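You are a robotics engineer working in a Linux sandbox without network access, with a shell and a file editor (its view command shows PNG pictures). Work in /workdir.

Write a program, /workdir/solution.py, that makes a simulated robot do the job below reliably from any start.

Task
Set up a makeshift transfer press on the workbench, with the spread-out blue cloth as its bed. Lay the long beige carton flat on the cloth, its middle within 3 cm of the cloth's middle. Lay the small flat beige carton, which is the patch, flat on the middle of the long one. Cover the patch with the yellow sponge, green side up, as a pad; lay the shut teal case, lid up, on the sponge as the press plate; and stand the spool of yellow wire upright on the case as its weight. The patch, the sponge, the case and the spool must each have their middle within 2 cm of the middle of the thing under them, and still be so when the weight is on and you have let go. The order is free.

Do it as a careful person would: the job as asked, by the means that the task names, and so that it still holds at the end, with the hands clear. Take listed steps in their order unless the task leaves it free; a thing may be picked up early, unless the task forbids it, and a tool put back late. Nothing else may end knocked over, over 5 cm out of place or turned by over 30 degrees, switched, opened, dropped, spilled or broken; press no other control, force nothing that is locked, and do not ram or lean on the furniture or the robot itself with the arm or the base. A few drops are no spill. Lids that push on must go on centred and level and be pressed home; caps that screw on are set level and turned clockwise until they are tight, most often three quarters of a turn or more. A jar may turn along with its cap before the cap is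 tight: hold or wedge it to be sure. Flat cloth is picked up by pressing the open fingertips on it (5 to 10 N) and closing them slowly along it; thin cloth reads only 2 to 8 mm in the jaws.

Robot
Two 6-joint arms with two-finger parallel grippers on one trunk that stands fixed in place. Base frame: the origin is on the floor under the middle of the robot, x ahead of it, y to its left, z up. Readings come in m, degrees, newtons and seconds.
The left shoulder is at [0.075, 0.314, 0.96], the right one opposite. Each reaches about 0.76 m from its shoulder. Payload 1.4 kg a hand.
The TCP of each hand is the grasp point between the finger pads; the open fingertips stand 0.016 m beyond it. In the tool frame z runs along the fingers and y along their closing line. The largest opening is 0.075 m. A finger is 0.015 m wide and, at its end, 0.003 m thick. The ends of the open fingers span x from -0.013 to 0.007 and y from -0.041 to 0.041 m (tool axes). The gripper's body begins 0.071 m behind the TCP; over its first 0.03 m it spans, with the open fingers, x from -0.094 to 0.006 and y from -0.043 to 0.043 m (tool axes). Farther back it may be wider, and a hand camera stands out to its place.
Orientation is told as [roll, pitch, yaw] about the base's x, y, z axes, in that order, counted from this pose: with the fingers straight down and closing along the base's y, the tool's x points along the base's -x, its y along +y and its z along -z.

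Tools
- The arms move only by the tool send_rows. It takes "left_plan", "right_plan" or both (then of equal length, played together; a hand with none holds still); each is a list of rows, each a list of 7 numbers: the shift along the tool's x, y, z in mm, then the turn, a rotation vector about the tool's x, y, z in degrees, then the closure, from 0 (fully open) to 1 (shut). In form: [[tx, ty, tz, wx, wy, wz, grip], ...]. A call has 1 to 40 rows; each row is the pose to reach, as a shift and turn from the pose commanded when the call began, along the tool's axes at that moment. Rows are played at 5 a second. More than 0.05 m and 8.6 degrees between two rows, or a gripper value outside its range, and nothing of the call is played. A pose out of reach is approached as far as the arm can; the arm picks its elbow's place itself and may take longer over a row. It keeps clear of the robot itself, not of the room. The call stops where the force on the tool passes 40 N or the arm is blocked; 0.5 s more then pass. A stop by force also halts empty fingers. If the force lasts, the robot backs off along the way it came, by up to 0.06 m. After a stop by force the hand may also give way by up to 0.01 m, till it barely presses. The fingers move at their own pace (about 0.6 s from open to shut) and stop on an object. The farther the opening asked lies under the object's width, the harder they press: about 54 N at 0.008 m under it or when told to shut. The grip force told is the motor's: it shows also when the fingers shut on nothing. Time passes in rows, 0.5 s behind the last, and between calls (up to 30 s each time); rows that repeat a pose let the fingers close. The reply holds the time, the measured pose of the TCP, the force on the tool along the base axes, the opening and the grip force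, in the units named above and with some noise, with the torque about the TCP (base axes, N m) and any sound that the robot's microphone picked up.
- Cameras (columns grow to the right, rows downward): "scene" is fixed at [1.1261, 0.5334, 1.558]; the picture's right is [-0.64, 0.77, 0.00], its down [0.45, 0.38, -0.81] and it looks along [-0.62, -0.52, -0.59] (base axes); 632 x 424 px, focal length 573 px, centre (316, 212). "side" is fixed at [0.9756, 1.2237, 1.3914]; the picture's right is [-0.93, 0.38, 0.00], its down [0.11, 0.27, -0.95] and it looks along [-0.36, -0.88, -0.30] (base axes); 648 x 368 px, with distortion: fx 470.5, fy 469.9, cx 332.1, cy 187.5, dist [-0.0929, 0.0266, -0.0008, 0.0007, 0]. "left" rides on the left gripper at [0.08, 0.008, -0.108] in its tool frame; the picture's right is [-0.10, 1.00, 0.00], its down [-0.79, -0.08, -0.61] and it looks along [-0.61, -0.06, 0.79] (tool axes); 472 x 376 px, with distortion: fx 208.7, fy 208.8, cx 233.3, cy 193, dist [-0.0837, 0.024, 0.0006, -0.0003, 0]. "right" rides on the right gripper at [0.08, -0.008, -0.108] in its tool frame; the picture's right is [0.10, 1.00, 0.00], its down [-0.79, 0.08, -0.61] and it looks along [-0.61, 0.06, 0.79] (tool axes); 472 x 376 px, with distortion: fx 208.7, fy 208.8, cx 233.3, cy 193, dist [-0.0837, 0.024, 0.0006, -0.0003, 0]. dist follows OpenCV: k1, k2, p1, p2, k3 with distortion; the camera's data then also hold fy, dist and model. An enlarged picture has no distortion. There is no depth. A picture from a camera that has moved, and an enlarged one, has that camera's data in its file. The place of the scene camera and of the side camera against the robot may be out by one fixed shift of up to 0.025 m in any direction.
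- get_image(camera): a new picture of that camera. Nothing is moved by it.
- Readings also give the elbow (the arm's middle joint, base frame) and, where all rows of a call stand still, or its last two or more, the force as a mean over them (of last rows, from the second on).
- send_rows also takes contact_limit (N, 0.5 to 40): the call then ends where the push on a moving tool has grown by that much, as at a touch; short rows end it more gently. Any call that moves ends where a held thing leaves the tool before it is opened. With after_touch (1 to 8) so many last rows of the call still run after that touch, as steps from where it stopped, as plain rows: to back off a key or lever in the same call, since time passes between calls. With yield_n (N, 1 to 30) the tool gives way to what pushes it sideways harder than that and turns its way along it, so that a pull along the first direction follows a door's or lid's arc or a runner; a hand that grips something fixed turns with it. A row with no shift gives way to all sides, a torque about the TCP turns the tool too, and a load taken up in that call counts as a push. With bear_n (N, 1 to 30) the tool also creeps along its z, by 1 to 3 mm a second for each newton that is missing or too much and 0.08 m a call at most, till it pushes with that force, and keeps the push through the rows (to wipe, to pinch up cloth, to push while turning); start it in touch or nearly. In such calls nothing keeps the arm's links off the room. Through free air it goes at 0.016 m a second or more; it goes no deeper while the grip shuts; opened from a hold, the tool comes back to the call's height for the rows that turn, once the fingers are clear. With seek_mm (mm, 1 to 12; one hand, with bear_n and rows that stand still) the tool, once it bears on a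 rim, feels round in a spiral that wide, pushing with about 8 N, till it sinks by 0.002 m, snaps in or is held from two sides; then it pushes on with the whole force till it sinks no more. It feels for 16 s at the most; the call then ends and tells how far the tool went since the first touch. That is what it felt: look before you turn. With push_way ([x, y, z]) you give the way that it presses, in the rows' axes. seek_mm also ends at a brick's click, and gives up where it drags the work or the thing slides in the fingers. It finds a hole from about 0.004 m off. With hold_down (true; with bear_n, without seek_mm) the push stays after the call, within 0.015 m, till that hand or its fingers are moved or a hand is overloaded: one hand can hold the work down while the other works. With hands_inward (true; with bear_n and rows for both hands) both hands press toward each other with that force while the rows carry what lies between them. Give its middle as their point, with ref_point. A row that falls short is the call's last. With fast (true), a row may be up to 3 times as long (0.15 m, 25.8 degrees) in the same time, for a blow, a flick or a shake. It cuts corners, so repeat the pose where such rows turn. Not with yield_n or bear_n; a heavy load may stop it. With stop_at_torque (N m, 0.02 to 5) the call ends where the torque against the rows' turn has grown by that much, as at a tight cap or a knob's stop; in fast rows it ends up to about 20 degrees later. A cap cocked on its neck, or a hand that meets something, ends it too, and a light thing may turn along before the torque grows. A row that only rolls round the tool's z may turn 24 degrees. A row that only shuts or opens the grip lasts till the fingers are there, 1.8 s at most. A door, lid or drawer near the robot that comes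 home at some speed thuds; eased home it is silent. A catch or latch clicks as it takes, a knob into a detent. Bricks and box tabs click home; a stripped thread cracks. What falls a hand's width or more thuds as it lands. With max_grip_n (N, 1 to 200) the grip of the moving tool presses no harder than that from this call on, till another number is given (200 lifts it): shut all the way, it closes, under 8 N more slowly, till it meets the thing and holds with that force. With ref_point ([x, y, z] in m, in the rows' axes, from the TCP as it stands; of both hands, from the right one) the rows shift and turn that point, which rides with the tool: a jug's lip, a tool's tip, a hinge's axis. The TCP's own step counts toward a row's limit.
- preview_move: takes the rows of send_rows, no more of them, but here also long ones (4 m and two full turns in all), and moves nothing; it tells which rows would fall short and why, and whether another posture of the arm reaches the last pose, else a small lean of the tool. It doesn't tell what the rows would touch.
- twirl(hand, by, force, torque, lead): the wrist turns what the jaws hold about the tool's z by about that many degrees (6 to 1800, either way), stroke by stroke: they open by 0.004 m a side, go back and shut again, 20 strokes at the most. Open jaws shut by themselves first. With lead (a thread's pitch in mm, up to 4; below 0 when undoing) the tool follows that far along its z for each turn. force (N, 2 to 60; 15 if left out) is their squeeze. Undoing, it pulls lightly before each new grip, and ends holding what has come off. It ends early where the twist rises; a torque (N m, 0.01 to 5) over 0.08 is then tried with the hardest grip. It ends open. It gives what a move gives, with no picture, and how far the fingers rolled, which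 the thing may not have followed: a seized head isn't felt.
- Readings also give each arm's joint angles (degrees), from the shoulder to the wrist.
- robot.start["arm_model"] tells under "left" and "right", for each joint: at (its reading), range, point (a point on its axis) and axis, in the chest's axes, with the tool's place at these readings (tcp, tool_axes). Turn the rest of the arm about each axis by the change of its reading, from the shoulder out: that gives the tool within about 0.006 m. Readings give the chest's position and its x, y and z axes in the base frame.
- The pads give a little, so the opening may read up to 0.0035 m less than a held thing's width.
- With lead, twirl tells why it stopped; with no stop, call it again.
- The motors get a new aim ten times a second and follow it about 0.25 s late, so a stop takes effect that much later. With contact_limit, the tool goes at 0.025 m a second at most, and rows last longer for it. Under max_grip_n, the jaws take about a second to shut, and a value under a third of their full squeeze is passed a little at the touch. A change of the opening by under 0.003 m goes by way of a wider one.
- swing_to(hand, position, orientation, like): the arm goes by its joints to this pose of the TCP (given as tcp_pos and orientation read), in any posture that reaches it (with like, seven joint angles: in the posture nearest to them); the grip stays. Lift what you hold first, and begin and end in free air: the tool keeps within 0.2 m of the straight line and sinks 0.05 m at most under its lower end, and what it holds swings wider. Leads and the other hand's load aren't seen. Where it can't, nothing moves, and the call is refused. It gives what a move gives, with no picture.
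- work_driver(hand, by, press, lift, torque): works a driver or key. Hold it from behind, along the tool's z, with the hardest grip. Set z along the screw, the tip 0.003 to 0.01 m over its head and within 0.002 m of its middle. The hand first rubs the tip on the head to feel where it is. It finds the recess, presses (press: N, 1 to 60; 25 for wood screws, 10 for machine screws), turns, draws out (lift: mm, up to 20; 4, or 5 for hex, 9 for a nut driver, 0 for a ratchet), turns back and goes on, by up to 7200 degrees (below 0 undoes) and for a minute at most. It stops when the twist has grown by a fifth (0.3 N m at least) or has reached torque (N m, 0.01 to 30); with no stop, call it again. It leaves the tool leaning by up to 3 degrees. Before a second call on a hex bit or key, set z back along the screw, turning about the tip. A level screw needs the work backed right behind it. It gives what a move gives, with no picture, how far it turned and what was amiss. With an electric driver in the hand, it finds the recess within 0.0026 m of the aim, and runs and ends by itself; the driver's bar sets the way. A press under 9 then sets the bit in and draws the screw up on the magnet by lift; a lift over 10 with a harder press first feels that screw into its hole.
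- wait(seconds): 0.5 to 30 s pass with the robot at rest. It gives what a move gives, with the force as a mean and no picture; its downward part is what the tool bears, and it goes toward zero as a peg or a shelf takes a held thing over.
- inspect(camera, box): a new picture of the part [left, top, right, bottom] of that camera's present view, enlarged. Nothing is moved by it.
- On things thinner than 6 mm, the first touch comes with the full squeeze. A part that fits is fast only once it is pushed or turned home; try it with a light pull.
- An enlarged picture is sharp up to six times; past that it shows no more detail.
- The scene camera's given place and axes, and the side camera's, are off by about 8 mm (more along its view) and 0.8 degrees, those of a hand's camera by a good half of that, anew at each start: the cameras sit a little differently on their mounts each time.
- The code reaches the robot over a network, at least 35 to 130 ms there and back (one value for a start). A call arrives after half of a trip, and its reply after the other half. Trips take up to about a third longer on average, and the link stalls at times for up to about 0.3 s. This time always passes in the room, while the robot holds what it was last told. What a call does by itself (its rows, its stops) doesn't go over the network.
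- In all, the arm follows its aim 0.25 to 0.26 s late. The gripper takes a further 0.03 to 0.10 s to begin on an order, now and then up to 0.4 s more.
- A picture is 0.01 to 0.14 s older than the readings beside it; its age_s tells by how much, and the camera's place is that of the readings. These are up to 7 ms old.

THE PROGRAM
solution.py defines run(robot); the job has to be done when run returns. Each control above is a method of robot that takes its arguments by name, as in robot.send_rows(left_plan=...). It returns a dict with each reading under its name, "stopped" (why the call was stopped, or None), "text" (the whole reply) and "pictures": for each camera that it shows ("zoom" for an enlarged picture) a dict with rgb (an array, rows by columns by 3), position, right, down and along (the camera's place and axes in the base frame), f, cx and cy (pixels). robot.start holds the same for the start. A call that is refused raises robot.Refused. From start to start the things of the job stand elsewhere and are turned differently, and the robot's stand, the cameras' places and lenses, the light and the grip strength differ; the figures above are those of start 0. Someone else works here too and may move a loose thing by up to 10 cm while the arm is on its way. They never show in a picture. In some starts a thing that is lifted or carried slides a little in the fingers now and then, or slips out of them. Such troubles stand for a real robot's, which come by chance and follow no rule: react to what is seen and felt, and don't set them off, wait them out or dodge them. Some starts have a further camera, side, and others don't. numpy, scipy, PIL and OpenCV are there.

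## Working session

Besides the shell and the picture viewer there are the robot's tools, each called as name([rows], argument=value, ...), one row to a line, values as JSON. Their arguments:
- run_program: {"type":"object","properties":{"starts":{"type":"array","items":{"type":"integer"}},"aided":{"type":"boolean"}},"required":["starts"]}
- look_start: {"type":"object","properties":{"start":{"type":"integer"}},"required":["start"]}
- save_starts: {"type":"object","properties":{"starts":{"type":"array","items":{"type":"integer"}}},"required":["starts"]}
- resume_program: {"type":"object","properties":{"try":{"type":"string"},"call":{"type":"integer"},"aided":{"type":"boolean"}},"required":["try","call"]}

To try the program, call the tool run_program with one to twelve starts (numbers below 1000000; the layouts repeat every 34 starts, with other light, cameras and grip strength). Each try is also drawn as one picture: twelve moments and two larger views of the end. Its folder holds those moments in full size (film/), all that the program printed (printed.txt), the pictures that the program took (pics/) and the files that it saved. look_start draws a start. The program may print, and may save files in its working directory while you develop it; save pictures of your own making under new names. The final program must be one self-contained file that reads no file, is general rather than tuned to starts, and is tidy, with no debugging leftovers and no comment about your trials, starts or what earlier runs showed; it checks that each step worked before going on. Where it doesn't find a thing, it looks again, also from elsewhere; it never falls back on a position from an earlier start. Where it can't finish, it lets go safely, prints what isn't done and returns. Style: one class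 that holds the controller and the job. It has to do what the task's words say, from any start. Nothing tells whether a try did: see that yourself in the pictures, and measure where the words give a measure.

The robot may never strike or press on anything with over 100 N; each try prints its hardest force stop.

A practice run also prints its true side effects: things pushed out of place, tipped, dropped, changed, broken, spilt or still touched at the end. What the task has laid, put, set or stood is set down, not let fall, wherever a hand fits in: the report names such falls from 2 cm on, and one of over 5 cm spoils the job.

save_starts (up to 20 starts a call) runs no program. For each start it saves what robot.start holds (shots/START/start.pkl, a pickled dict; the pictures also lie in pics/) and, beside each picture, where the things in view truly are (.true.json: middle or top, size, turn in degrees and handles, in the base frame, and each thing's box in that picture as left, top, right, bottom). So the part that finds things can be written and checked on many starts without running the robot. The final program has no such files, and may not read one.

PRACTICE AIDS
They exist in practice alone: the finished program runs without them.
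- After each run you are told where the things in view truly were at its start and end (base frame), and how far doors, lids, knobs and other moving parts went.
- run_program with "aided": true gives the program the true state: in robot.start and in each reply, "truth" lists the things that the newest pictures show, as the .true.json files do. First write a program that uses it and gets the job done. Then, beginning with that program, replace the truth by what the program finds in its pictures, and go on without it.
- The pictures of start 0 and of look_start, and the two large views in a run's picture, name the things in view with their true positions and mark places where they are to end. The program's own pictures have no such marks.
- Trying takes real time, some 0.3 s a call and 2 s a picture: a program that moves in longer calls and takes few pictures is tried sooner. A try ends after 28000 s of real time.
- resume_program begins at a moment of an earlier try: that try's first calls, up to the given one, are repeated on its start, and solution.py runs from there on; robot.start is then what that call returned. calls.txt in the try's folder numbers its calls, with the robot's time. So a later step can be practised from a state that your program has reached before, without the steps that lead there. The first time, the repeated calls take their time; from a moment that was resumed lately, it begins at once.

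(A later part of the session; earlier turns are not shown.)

View /workdir/dev/m0.png

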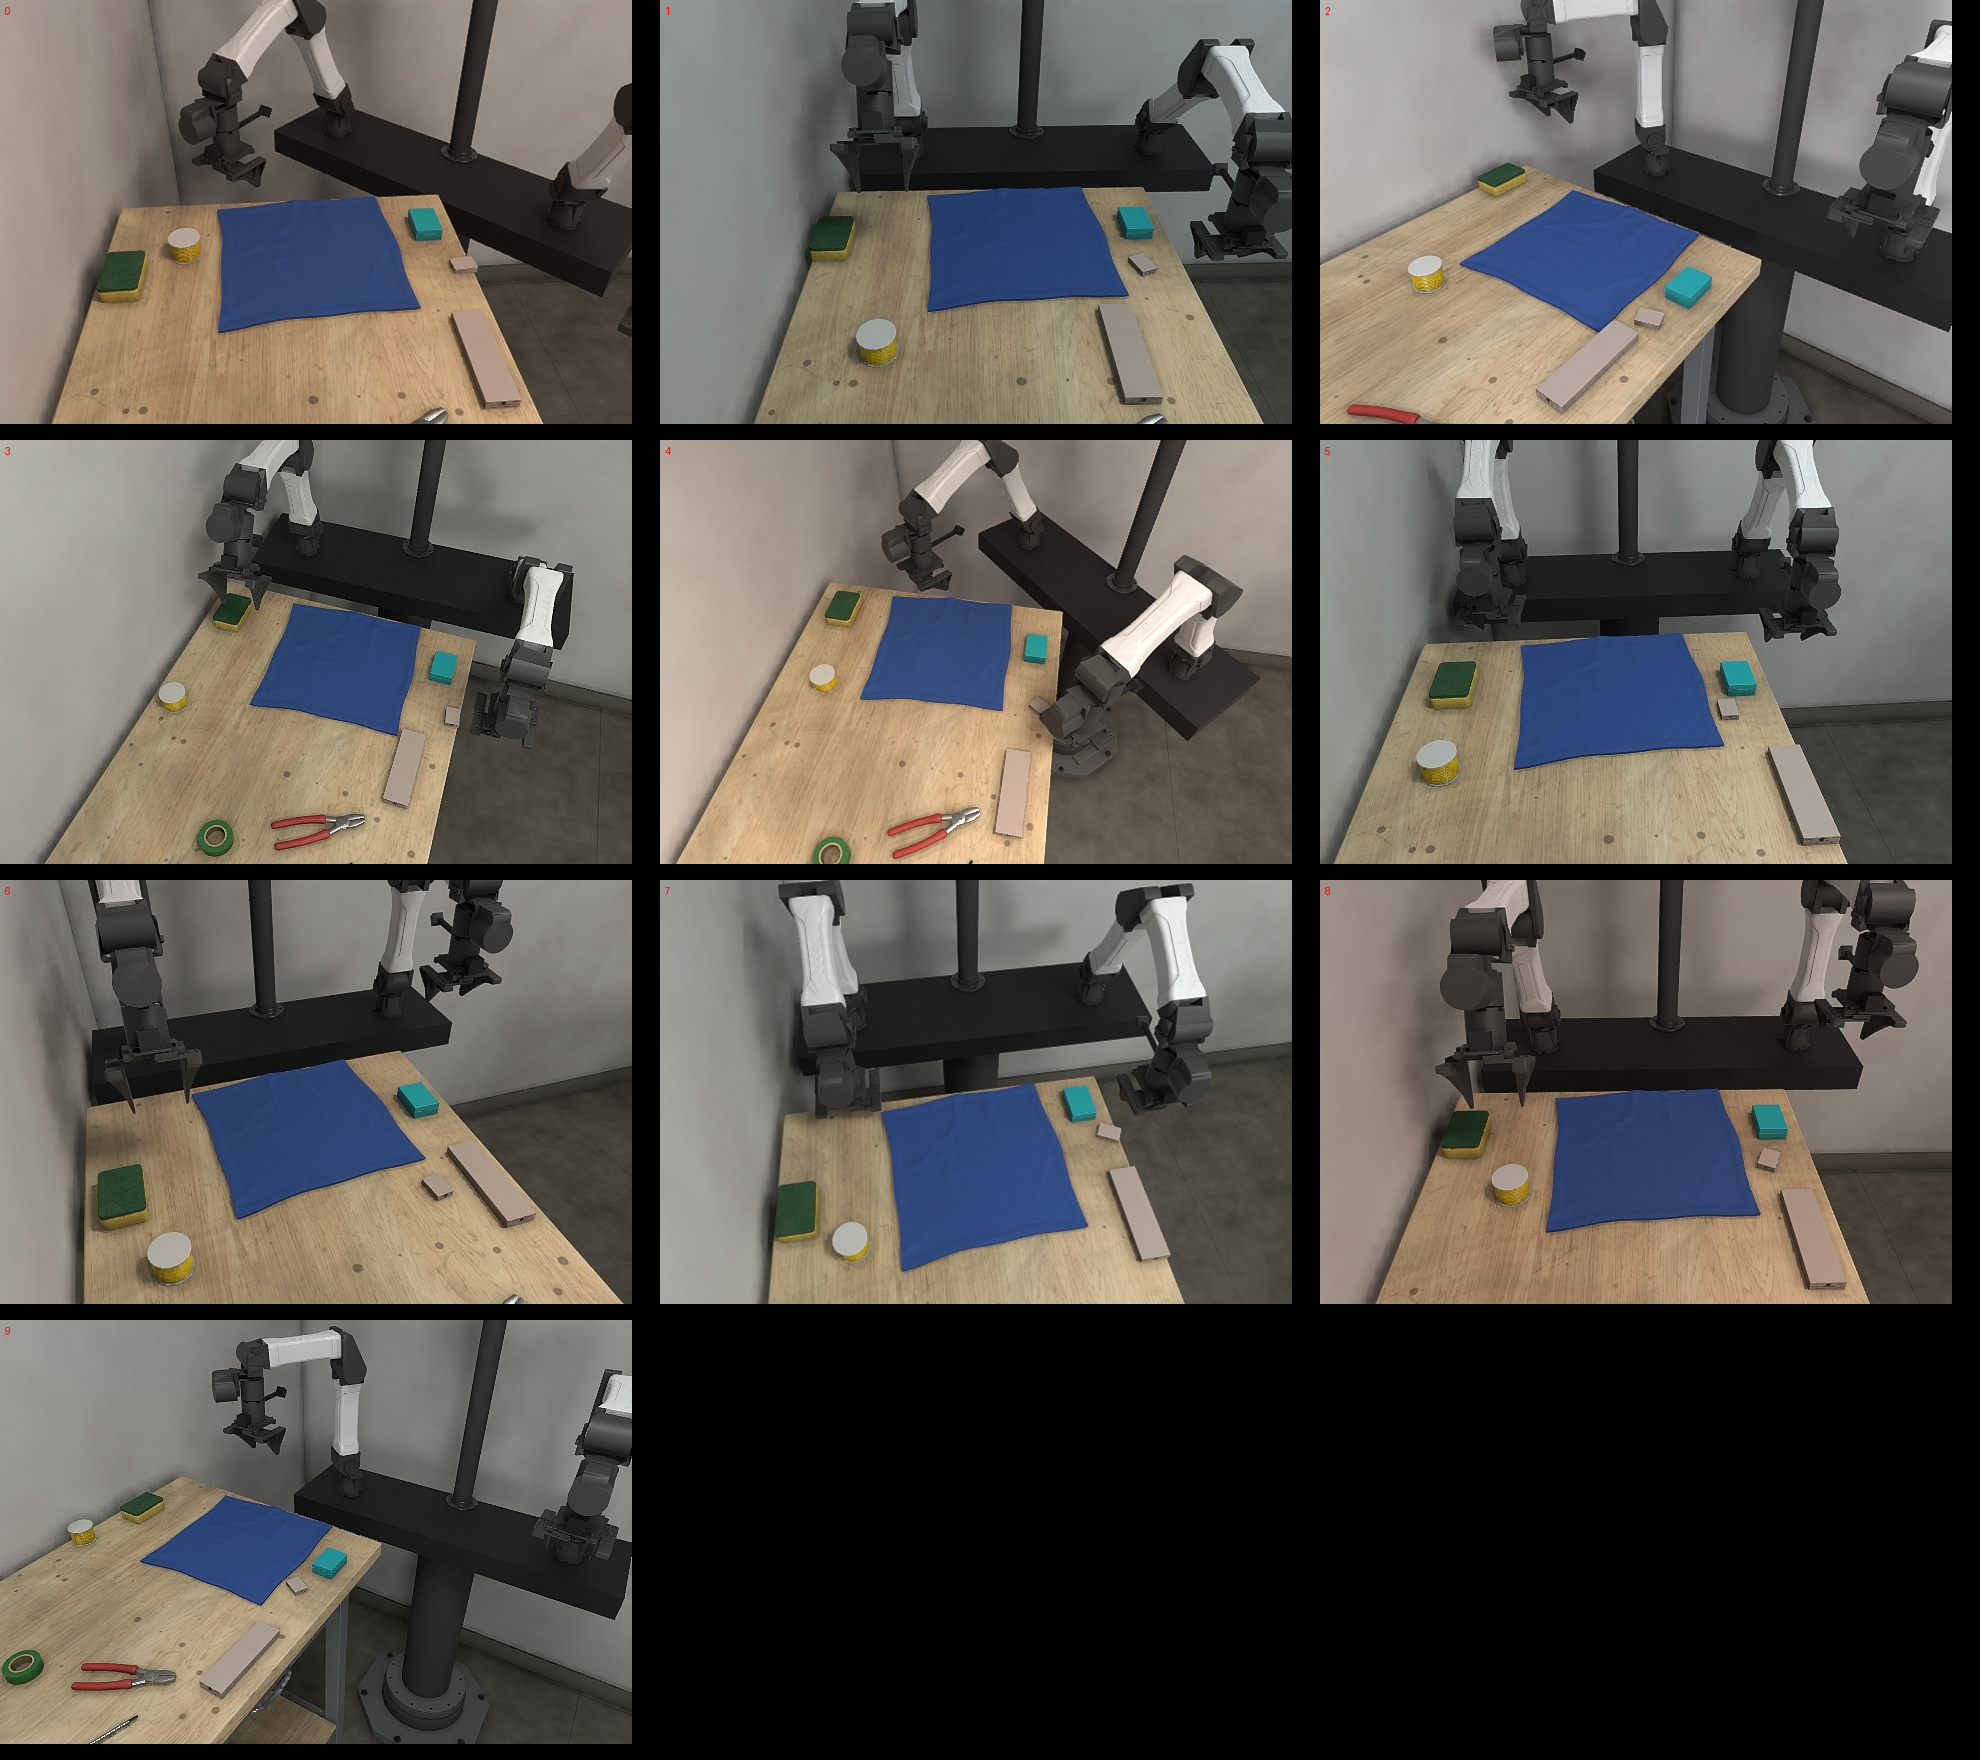

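View /workdir/dev/m10.png

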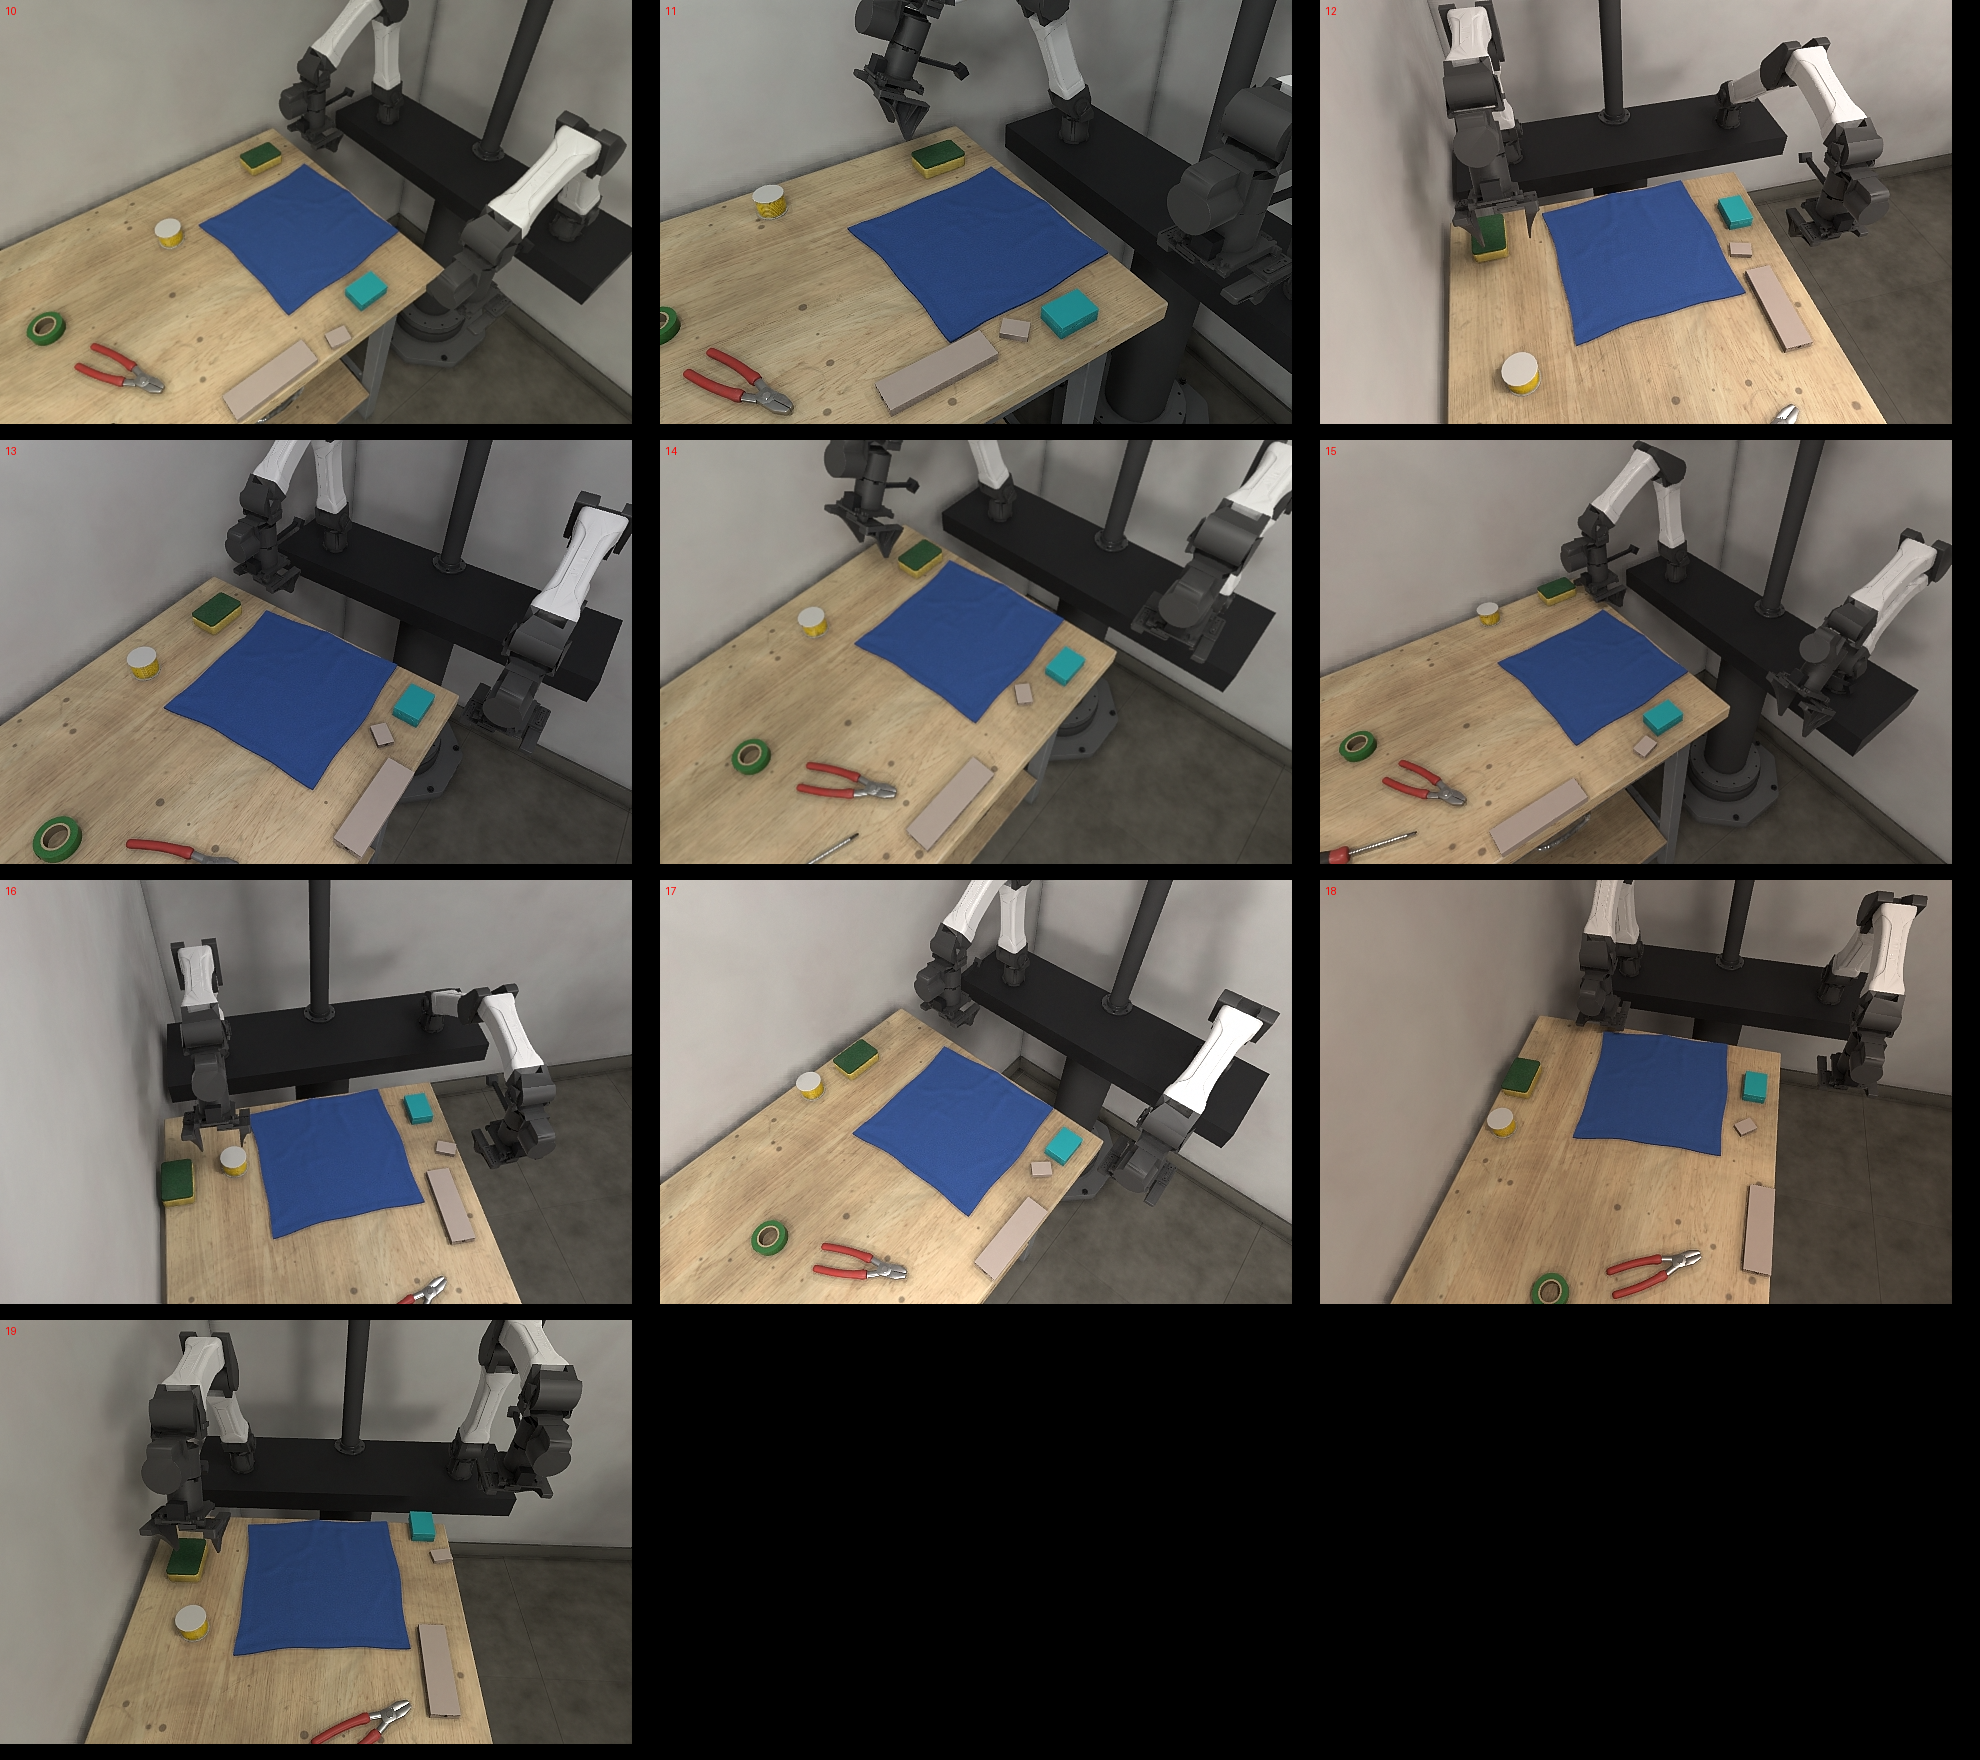

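View /workdir/dev/m20.png

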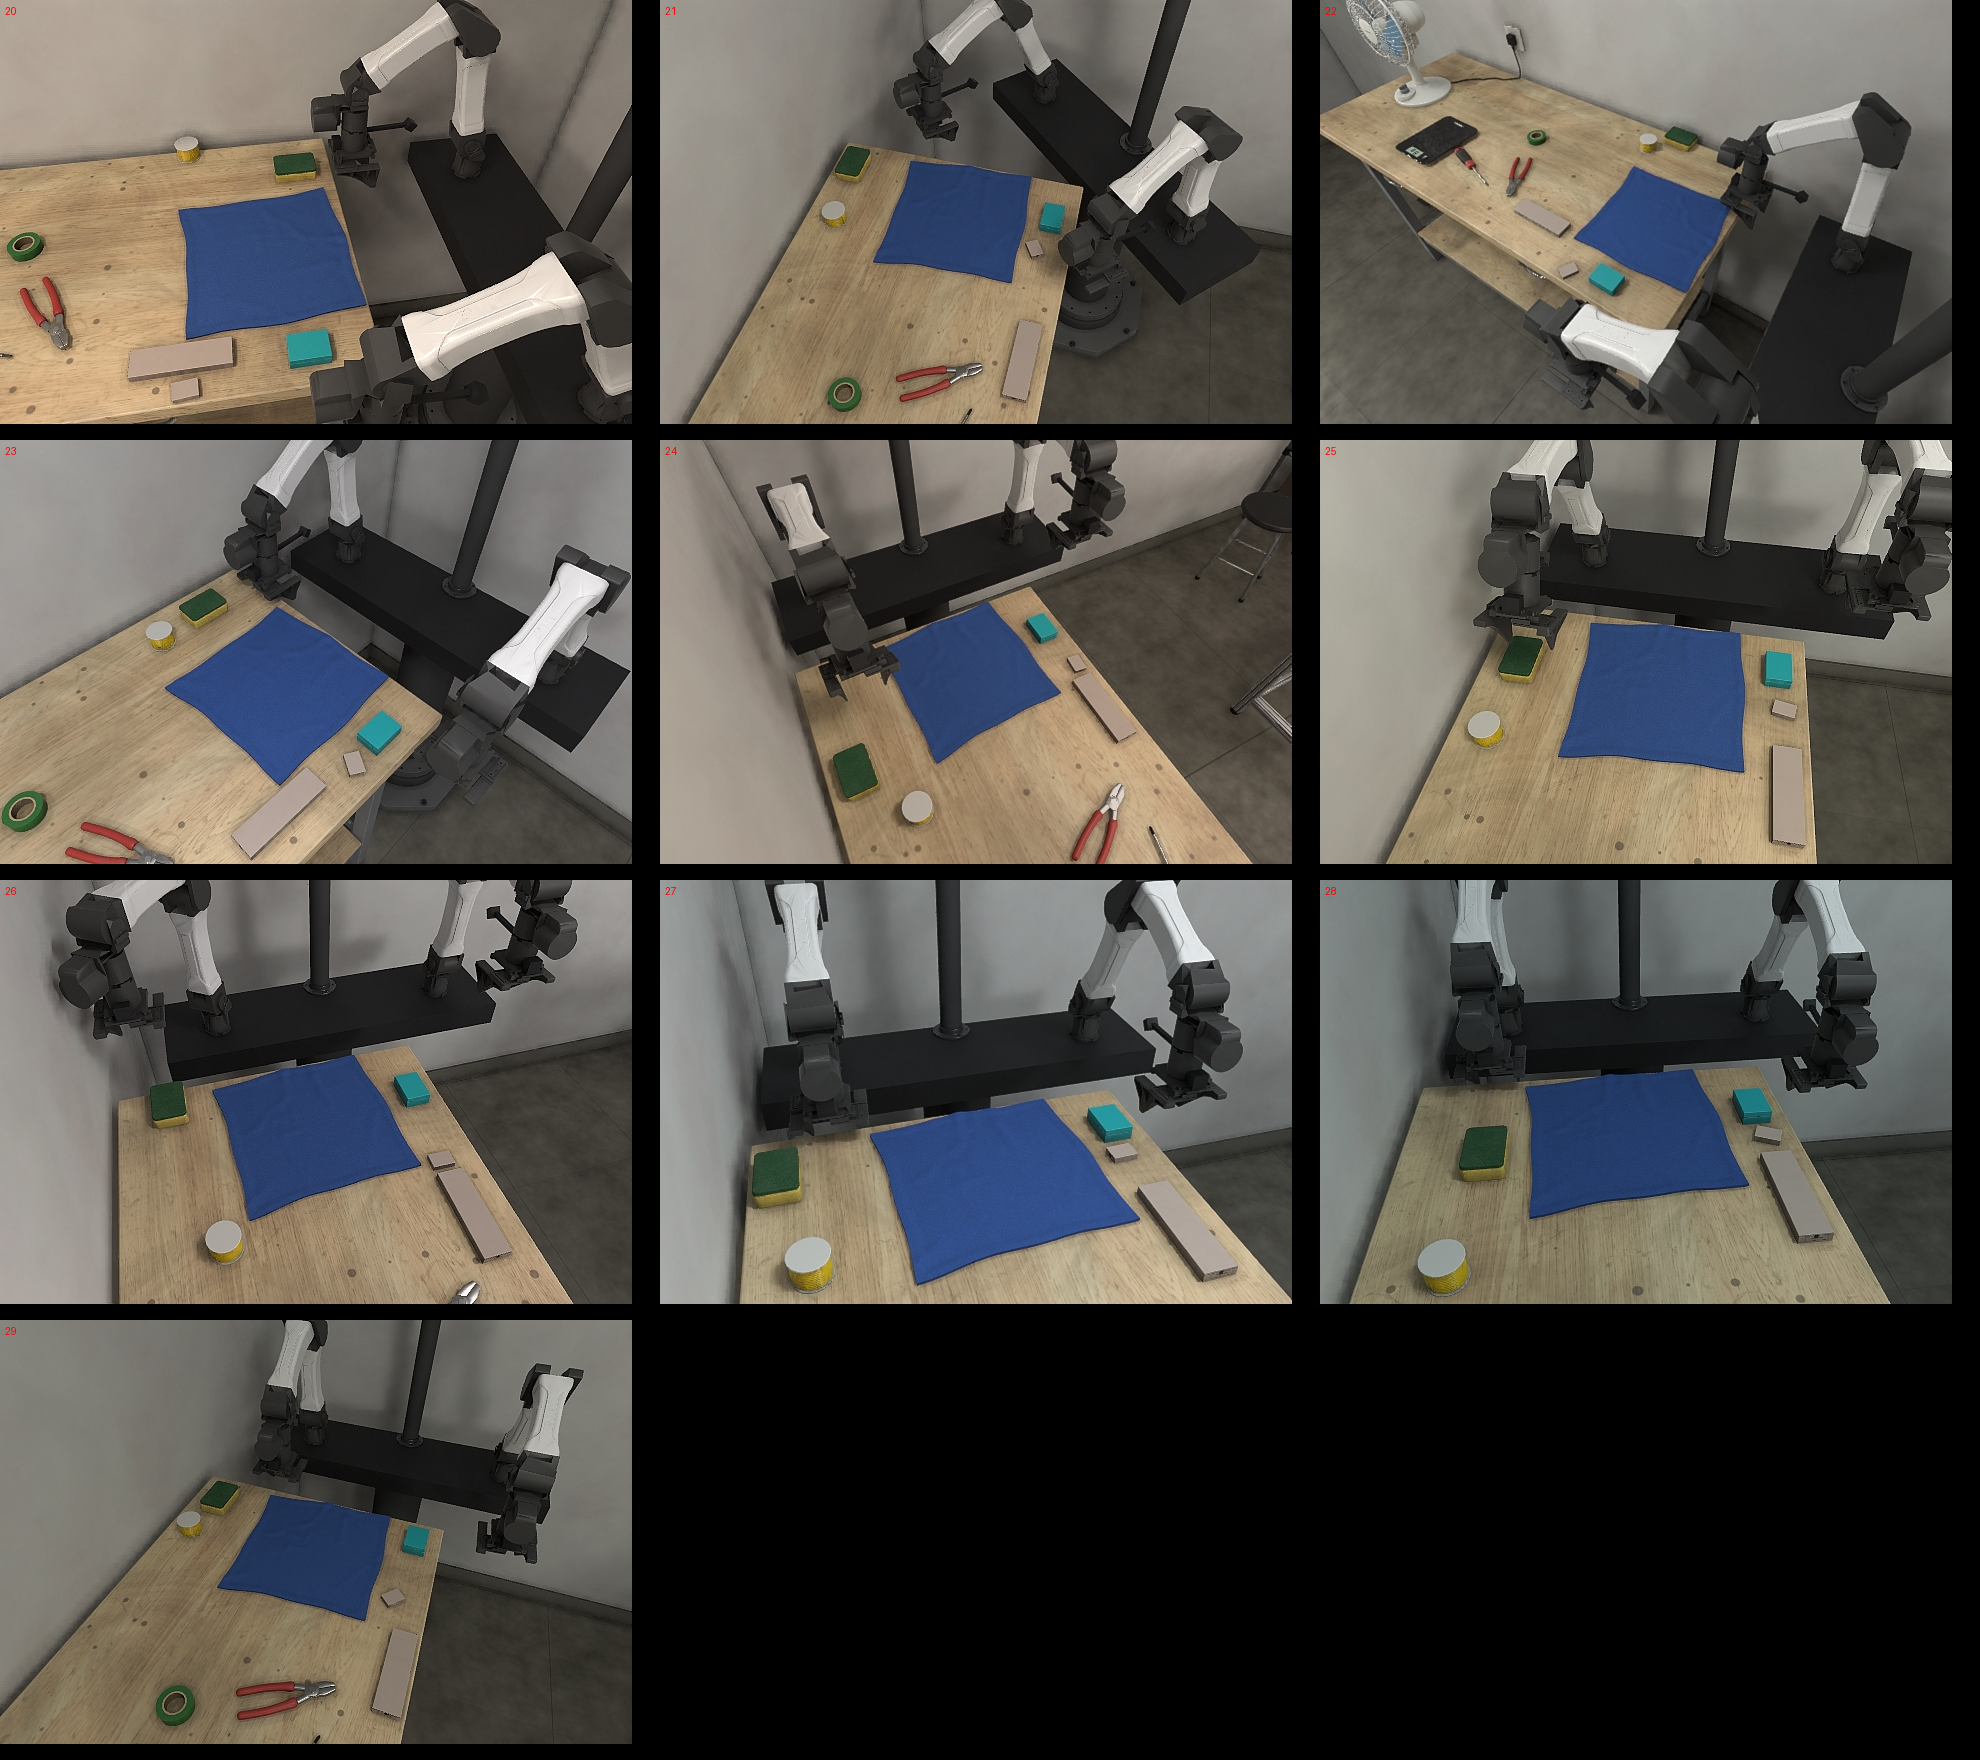

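View /workdir/dev/m30.png

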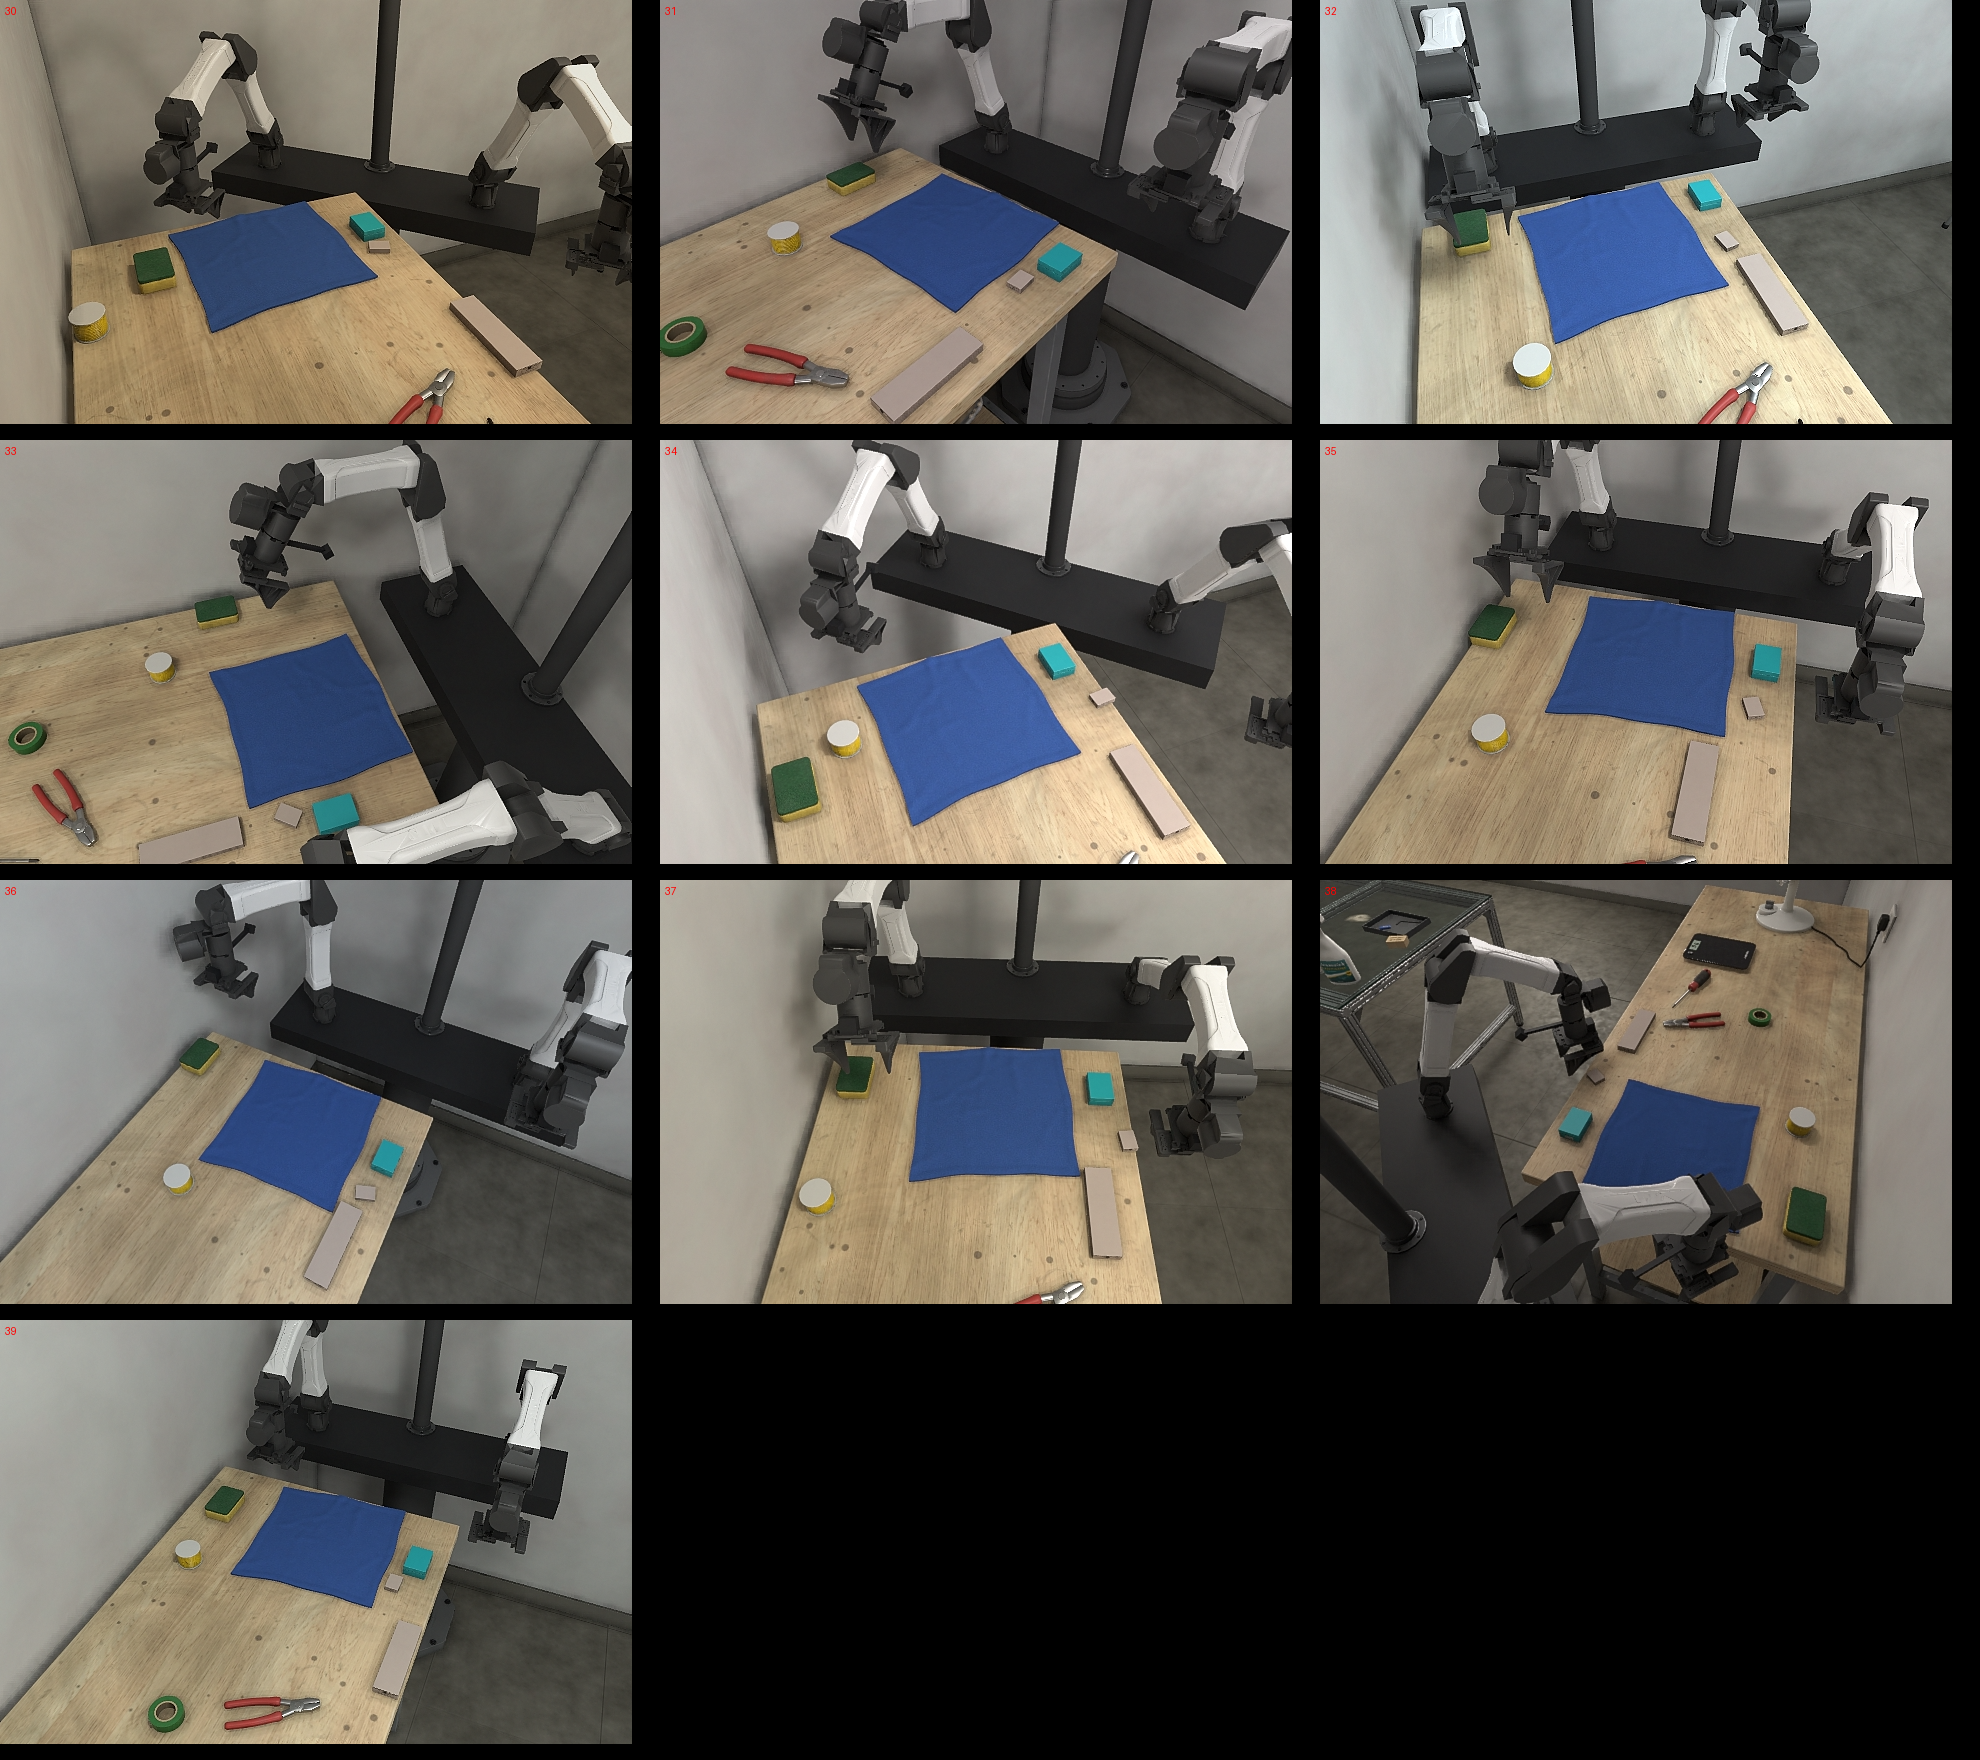

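```bash
cd /workdir; cat > dev/lay.py <<'E'
import pickle,json,glob,numpy as np
def truth(s):
    T={}
    for f in glob.glob(f'/workdir/shots/{s}/pics/*.true.json'):
        for t in json.load(open(f))['things']: T[t['name']]=t
    return T
N={'cloth':'microfibre cloth','long':'test leads carton','patch':'bits carton','sponge':'sponge','case':'teal bit case','spool':'small yellow wire spool'}
if __name__=='__main__':
  for s in range(34):
    T=truth(s); o=f'{s:2d} '
    for k,n in N.items():
        c=np.array(T[n]['centre'])
        o+=f"{k} {np.hypot(c[0]-.06,c[1]-.3):.3f}/{np.hypot(c[0]-.06,c[1]+.3):.3f}  "
    C=np.array(T['sponge']['corners']); e=C[2]-C[1]; 
    print(o, 'sp', np.round(np.linalg.norm(C[:,:2]-np.roll(C[:,:2],1,0),axis=1),3))
E
python3 dev/lay.py; python3 - <<'E'
import pickle
for s in (0,1,2,3):
    d=pickle.load(open(f'/workdir/shots/{s}/start.pkl','rb'))
    print(d['left_orientation'],d['right_orientation'],d['right_joint angles'],{k:(v['f'],v['cx'],v['cy'],v['rgb'].shape,v.get('dist')) for k,v in d['pictures'].items()}, d['pictures']['side']['position'])
E
```

```text
 0 cloth 0.552/0.556  long 0.487/0.814  patch 0.325/0.621  sponge 0.875/0.737  case 0.321/0.499  spool 0.768/0.627   sp [0.09  0.059 0.09  0.061]
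 1 cloth 0.555/0.474  long 0.720/0.774  patch 0.521/0.663  sponge 0.820/0.434  case 0.411/0.596  spool 0.892/0.670   sp [0.09 0.06 0.09 0.06]
 2 cloth 0.626/0.434  long 0.681/0.707  patch 0.561/0.606  sponge 0.868/0.397  case 0.472/0.537  spool 0.905/0.657   sp [0.09 0.06 0.09 0.06]
 3 cloth 0.555/0.474  long 0.660/0.770  patch 0.496/0.697  sponge 0.758/0.364  case 0.391/0.582  spool 0.934/0.646   sp [0.09 0.06 0.09 0.06]
 4 cloth 0.593/0.521  long 0.549/0.826  patch 0.396/0.631  sponge 0.870/0.616  case 0.367/0.472  spool 0.863/0.764   sp [0.09  0.059 0.09  0.059]
 5 cloth 0.633/0.564  long 0.778/0.911  patch 0.612/0.722  sponge 0.815/0.501  case 0.532/0.685  spool 0.934/0.691   sp [0.09 0.06 0.09 0.06]
 6 cloth 0.555/0.474  long 0.662/0.798  patch 0.668/0.740  sponge 0.846/0.514  case 0.454/0.626  spool 0.896/0.646   sp [0.09 0.06 0.09 0.06]
 7 cloth 0.593/0.518  long 0.617/0.780  patch 0.452/0.662  sponge 0.863/0.524  case 0.395/0.585  spool 0.841/0.589   sp [0.09 0.06 0.09 0.06]
 8 cloth 0.555/0.474  long 0.626/0.766  patch 0.480/0.627  sponge 0.787/0.394  case 0.387/0.580  spool 0.779/0.515   sp [0.09 0.06 0.09 0.06]
 9 cloth 0.787/0.420  long 0.828/0.715  patch 0.674/0.500  sponge 1.071/0.580  case 0.590/0.417  spool 1.173/0.727   sp [0.09 0.06 0.09 0.06]
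10 cloth 0.633/0.564  long 0.774/0.905  patch 0.632/0.796  sponge 0.770/0.455  case 0.536/0.688  spool 0.924/0.764   sp [0.09 0.06 0.09 0.06]
11 cloth 0.555/0.474  long 0.630/0.748  patch 0.505/0.643  sponge 0.709/0.354  case 0.419/0.601  spool 0.951/0.692   sp [0.09 0.06 0.09 0.06]
12 cloth 0.555/0.474  long 0.632/0.752  patch 0.502/0.638  sponge 0.728/0.325  case 0.405/0.592  spool 0.881/0.630   sp [0.09 0.06 0.09 0.06]
13 cloth 0.633/0.564  long 0.642/0.805  patch 0.537/0.674  sponge 0.763/0.450  case 0.448/0.622  spool 0.900/0.648   sp [0.09 0.06 0.09 0.06]
14 cloth 0.555/0.474  long 0.721/0.849  patch 0.490/0.628  sponge 0.673/0.321  case 0.383/0.576  spool 0.878/0.619   sp [0.09 0.06 0.09 0.06]
15 cloth 0.593/0.518  long 0.754/0.892  patch 0.522/0.705  sponge 0.785/0.394  case 0.460/0.631  spool 0.909/0.594   sp [0.09 0.06 0.09 0.06]
16 cloth 0.555/0.474  long 0.606/0.736  patch 0.462/0.660  sponge 0.828/0.447  case 0.360/0.562  spool 0.711/0.407   sp [0.09 0.06 0.09 0.06]
17 cloth 0.633/0.564  long 0.654/0.810  patch 0.514/0.665  sponge 0.869/0.556  case 0.442/0.618  spool 0.965/0.683   sp [0.09 0.06 0.09 0.06]
18 cloth 0.625/0.498  long 0.775/0.875  patch 0.575/0.665  sponge 0.903/0.537  case 0.468/0.587  spool 0.980/0.664   sp [0.09 0.06 0.09 0.06]
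19 cloth 0.555/0.474  long 0.627/0.749  patch 0.363/0.598  sponge 0.758/0.390  case 0.302/0.527  spool 0.812/0.541   sp [0.09 0.06 0.09 0.06]
20 cloth 0.633/0.564  long 0.691/0.802  patch 0.674/0.827  sponge 0.745/0.427  case 0.484/0.648  spool 0.982/0.684   sp [0.09 0.06 0.09 0.06]
21 cloth 0.552/0.556  long 0.543/0.878  patch 0.380/0.601  sponge 0.849/0.624  case 0.324/0.513  spool 0.851/0.747   sp [0.089 0.06  0.09  0.059]
22 cloth 0.625/0.498  long 0.778/0.810  patch 0.586/0.709  sponge 0.955/0.602  case 0.505/0.617  spool 0.941/0.659   sp [0.09 0.06 0.09 0.06]
23 cloth 0.593/0.518  long 0.669/0.780  patch 0.515/0.679  sponge 0.792/0.456  case 0.442/0.618  spool 0.858/0.576   sp [0.09 0.06 0.09 0.06]
24 cloth 0.555/0.474  long 0.655/0.788  patch 0.533/0.703  sponge 0.864/0.547  case 0.418/0.601  spool 0.889/0.664   sp [0.09 0.06 0.09 0.06]
25 cloth 0.555/0.474  long 0.610/0.758  patch 0.449/0.634  sponge 0.766/0.405  case 0.369/0.567  spool 0.874/0.576   sp [0.09 0.06 0.09 0.06]
26 cloth 0.626/0.434  long 0.732/0.762  patch 0.627/0.661  sponge 0.789/0.326  case 0.461/0.527  spool 0.919/0.635   sp [0.09 0.06 0.09 0.06]
27 cloth 0.593/0.518  long 0.668/0.788  patch 0.504/0.652  sponge 0.799/0.414  case 0.432/0.610  spool 0.878/0.594   sp [0.09 0.06 0.09 0.06]
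28 cloth 0.593/0.518  long 0.661/0.790  patch 0.529/0.689  sponge 0.785/0.512  case 0.460/0.631  spool 0.958/0.728   sp [0.09 0.06 0.09 0.06]
29 cloth 0.663/0.545  long 0.775/0.870  patch 0.631/0.711  sponge 0.830/0.450  case 0.459/0.581  spool 0.911/0.571   sp [0.09 0.06 0.09 0.06]
30 cloth 0.593/0.521  long 0.539/0.861  patch 0.397/0.565  sponge 0.809/0.614  case 0.371/0.497  spool 0.939/0.775   sp [0.09  0.06  0.089 0.059]
31 cloth 0.555/0.474  long 0.690/0.815  patch 0.471/0.616  sponge 0.799/0.449  case 0.384/0.578  spool 0.868/0.666   sp [0.09 0.06 0.09 0.06]
32 cloth 0.555/0.474  long 0.622/0.761  patch 0.492/0.643  sponge 0.704/0.303  case 0.360/0.561  spool 0.847/0.635   sp [0.09 0.06 0.09 0.06]
33 cloth 0.555/0.474  long 0.692/0.801  patch 0.532/0.663  sponge 0.881/0.556  case 0.450/0.623  spool 0.884/0.692   sp [0.09 0.06 0.09 0.06]
[0.9, 0.0, 0.1] [0.3, -0.1, 0.6] [0.3, 26.8, 0.0, 93.3, 59.8, 89.7, -0.3] {'scene': (573.4, 316.0, 212.0, (424, 632, 3), None), 'right': (208.7, 233.3, 193.0, (376, 472, 3), array([-0.0837,  0.024 ,  0.0006, -0.0003,  0.    ])), 'left': (208.7, 233.3, 193.0, (376, 472, 3), array([-0.0837,  0.024 ,  0.0006, -0.0003,  0.    ])), 'side': (470.5, 332.1, 187.5, (368, 648, 3), array([-0.0929,  0.0266, -0.0008,  0.0007,  0.    ]))} [0.9756 1.2237 1.3914]
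[0.4, 0.2, -0.3] [-0.5, -27.9, 0.6] [0.3, 21.2, 0.0, 68.7, 62.2, 90.4, -0.3] {'scene': (524.5, 316.0, 212.0, (424, 632, 3), None), 'right': (208.7, 233.3, 193.0, (376, 472, 3), array([-0.0837,  0.024 ,  0.0006, -0.0003,  0.    ])), 'left': (208.7, 233.3, 193.0, (376, 472, 3), array([-0.0837,  0.024 ,  0.0006, -0.0003,  0.    ])), 'side': (470.5, 332.1, 187.5, (368, 648, 3), array([-0.0929,  0.0266, -0.0008,  0.0007,  0.    ]))} [1.4603 0.5923 1.3958]
[-0.4, 0.0, -0.6] [0.0, -0.4, -0.3] [-36.2, 1.3, 0.0, 90.8, 87.6, 89.8, -35.9] {'scene': (518.3, 316.0, 212.0, (424, 632, 3), None), 'right': (208.7, 233.3, 193.0, (376, 472, 3), array([-0.0837,  0.024 ,  0.0006, -0.0003,  0.    ])), 'left': (208.7, 233.3, 193.0, (376, 472, 3), array([-0.0837,  0.024 ,  0.0006, -0.0003,  0.    ])), 'side': (470.5, 332.1, 187.5, (368, 648, 3), array([-0.0929,  0.0266, -0.0008,  0.0007,  0.    ]))} [ 1.2952 -0.3221  1.2508]
[0.3, -0.4, -0.5] [-0.5, -28.0, 0.6] [0.3, 21.2, 0.0, 68.1, 62.7, 90.3, -0.3] {'scene': (582.5, 316.0, 212.0, (424, 632, 3), None), 'right': (208.7, 233.3, 193.0, (376, 472, 3), array([-0.0837,  0.024 ,  0.0006, -0.0003,  0.    ])), 'left': (208.7, 233.3, 193.0, (376, 472, 3), array([-0.0837,  0.024 ,  0.0006, -0.0003,  0.    ])), 'side': (451.3, 332.1, 187.5, (368, 648, 3), array([-0.0929,  0.0266, -0.0008,  0.0007,  0.    ]))} [ 1.2359 -0.317   1.4069]
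```

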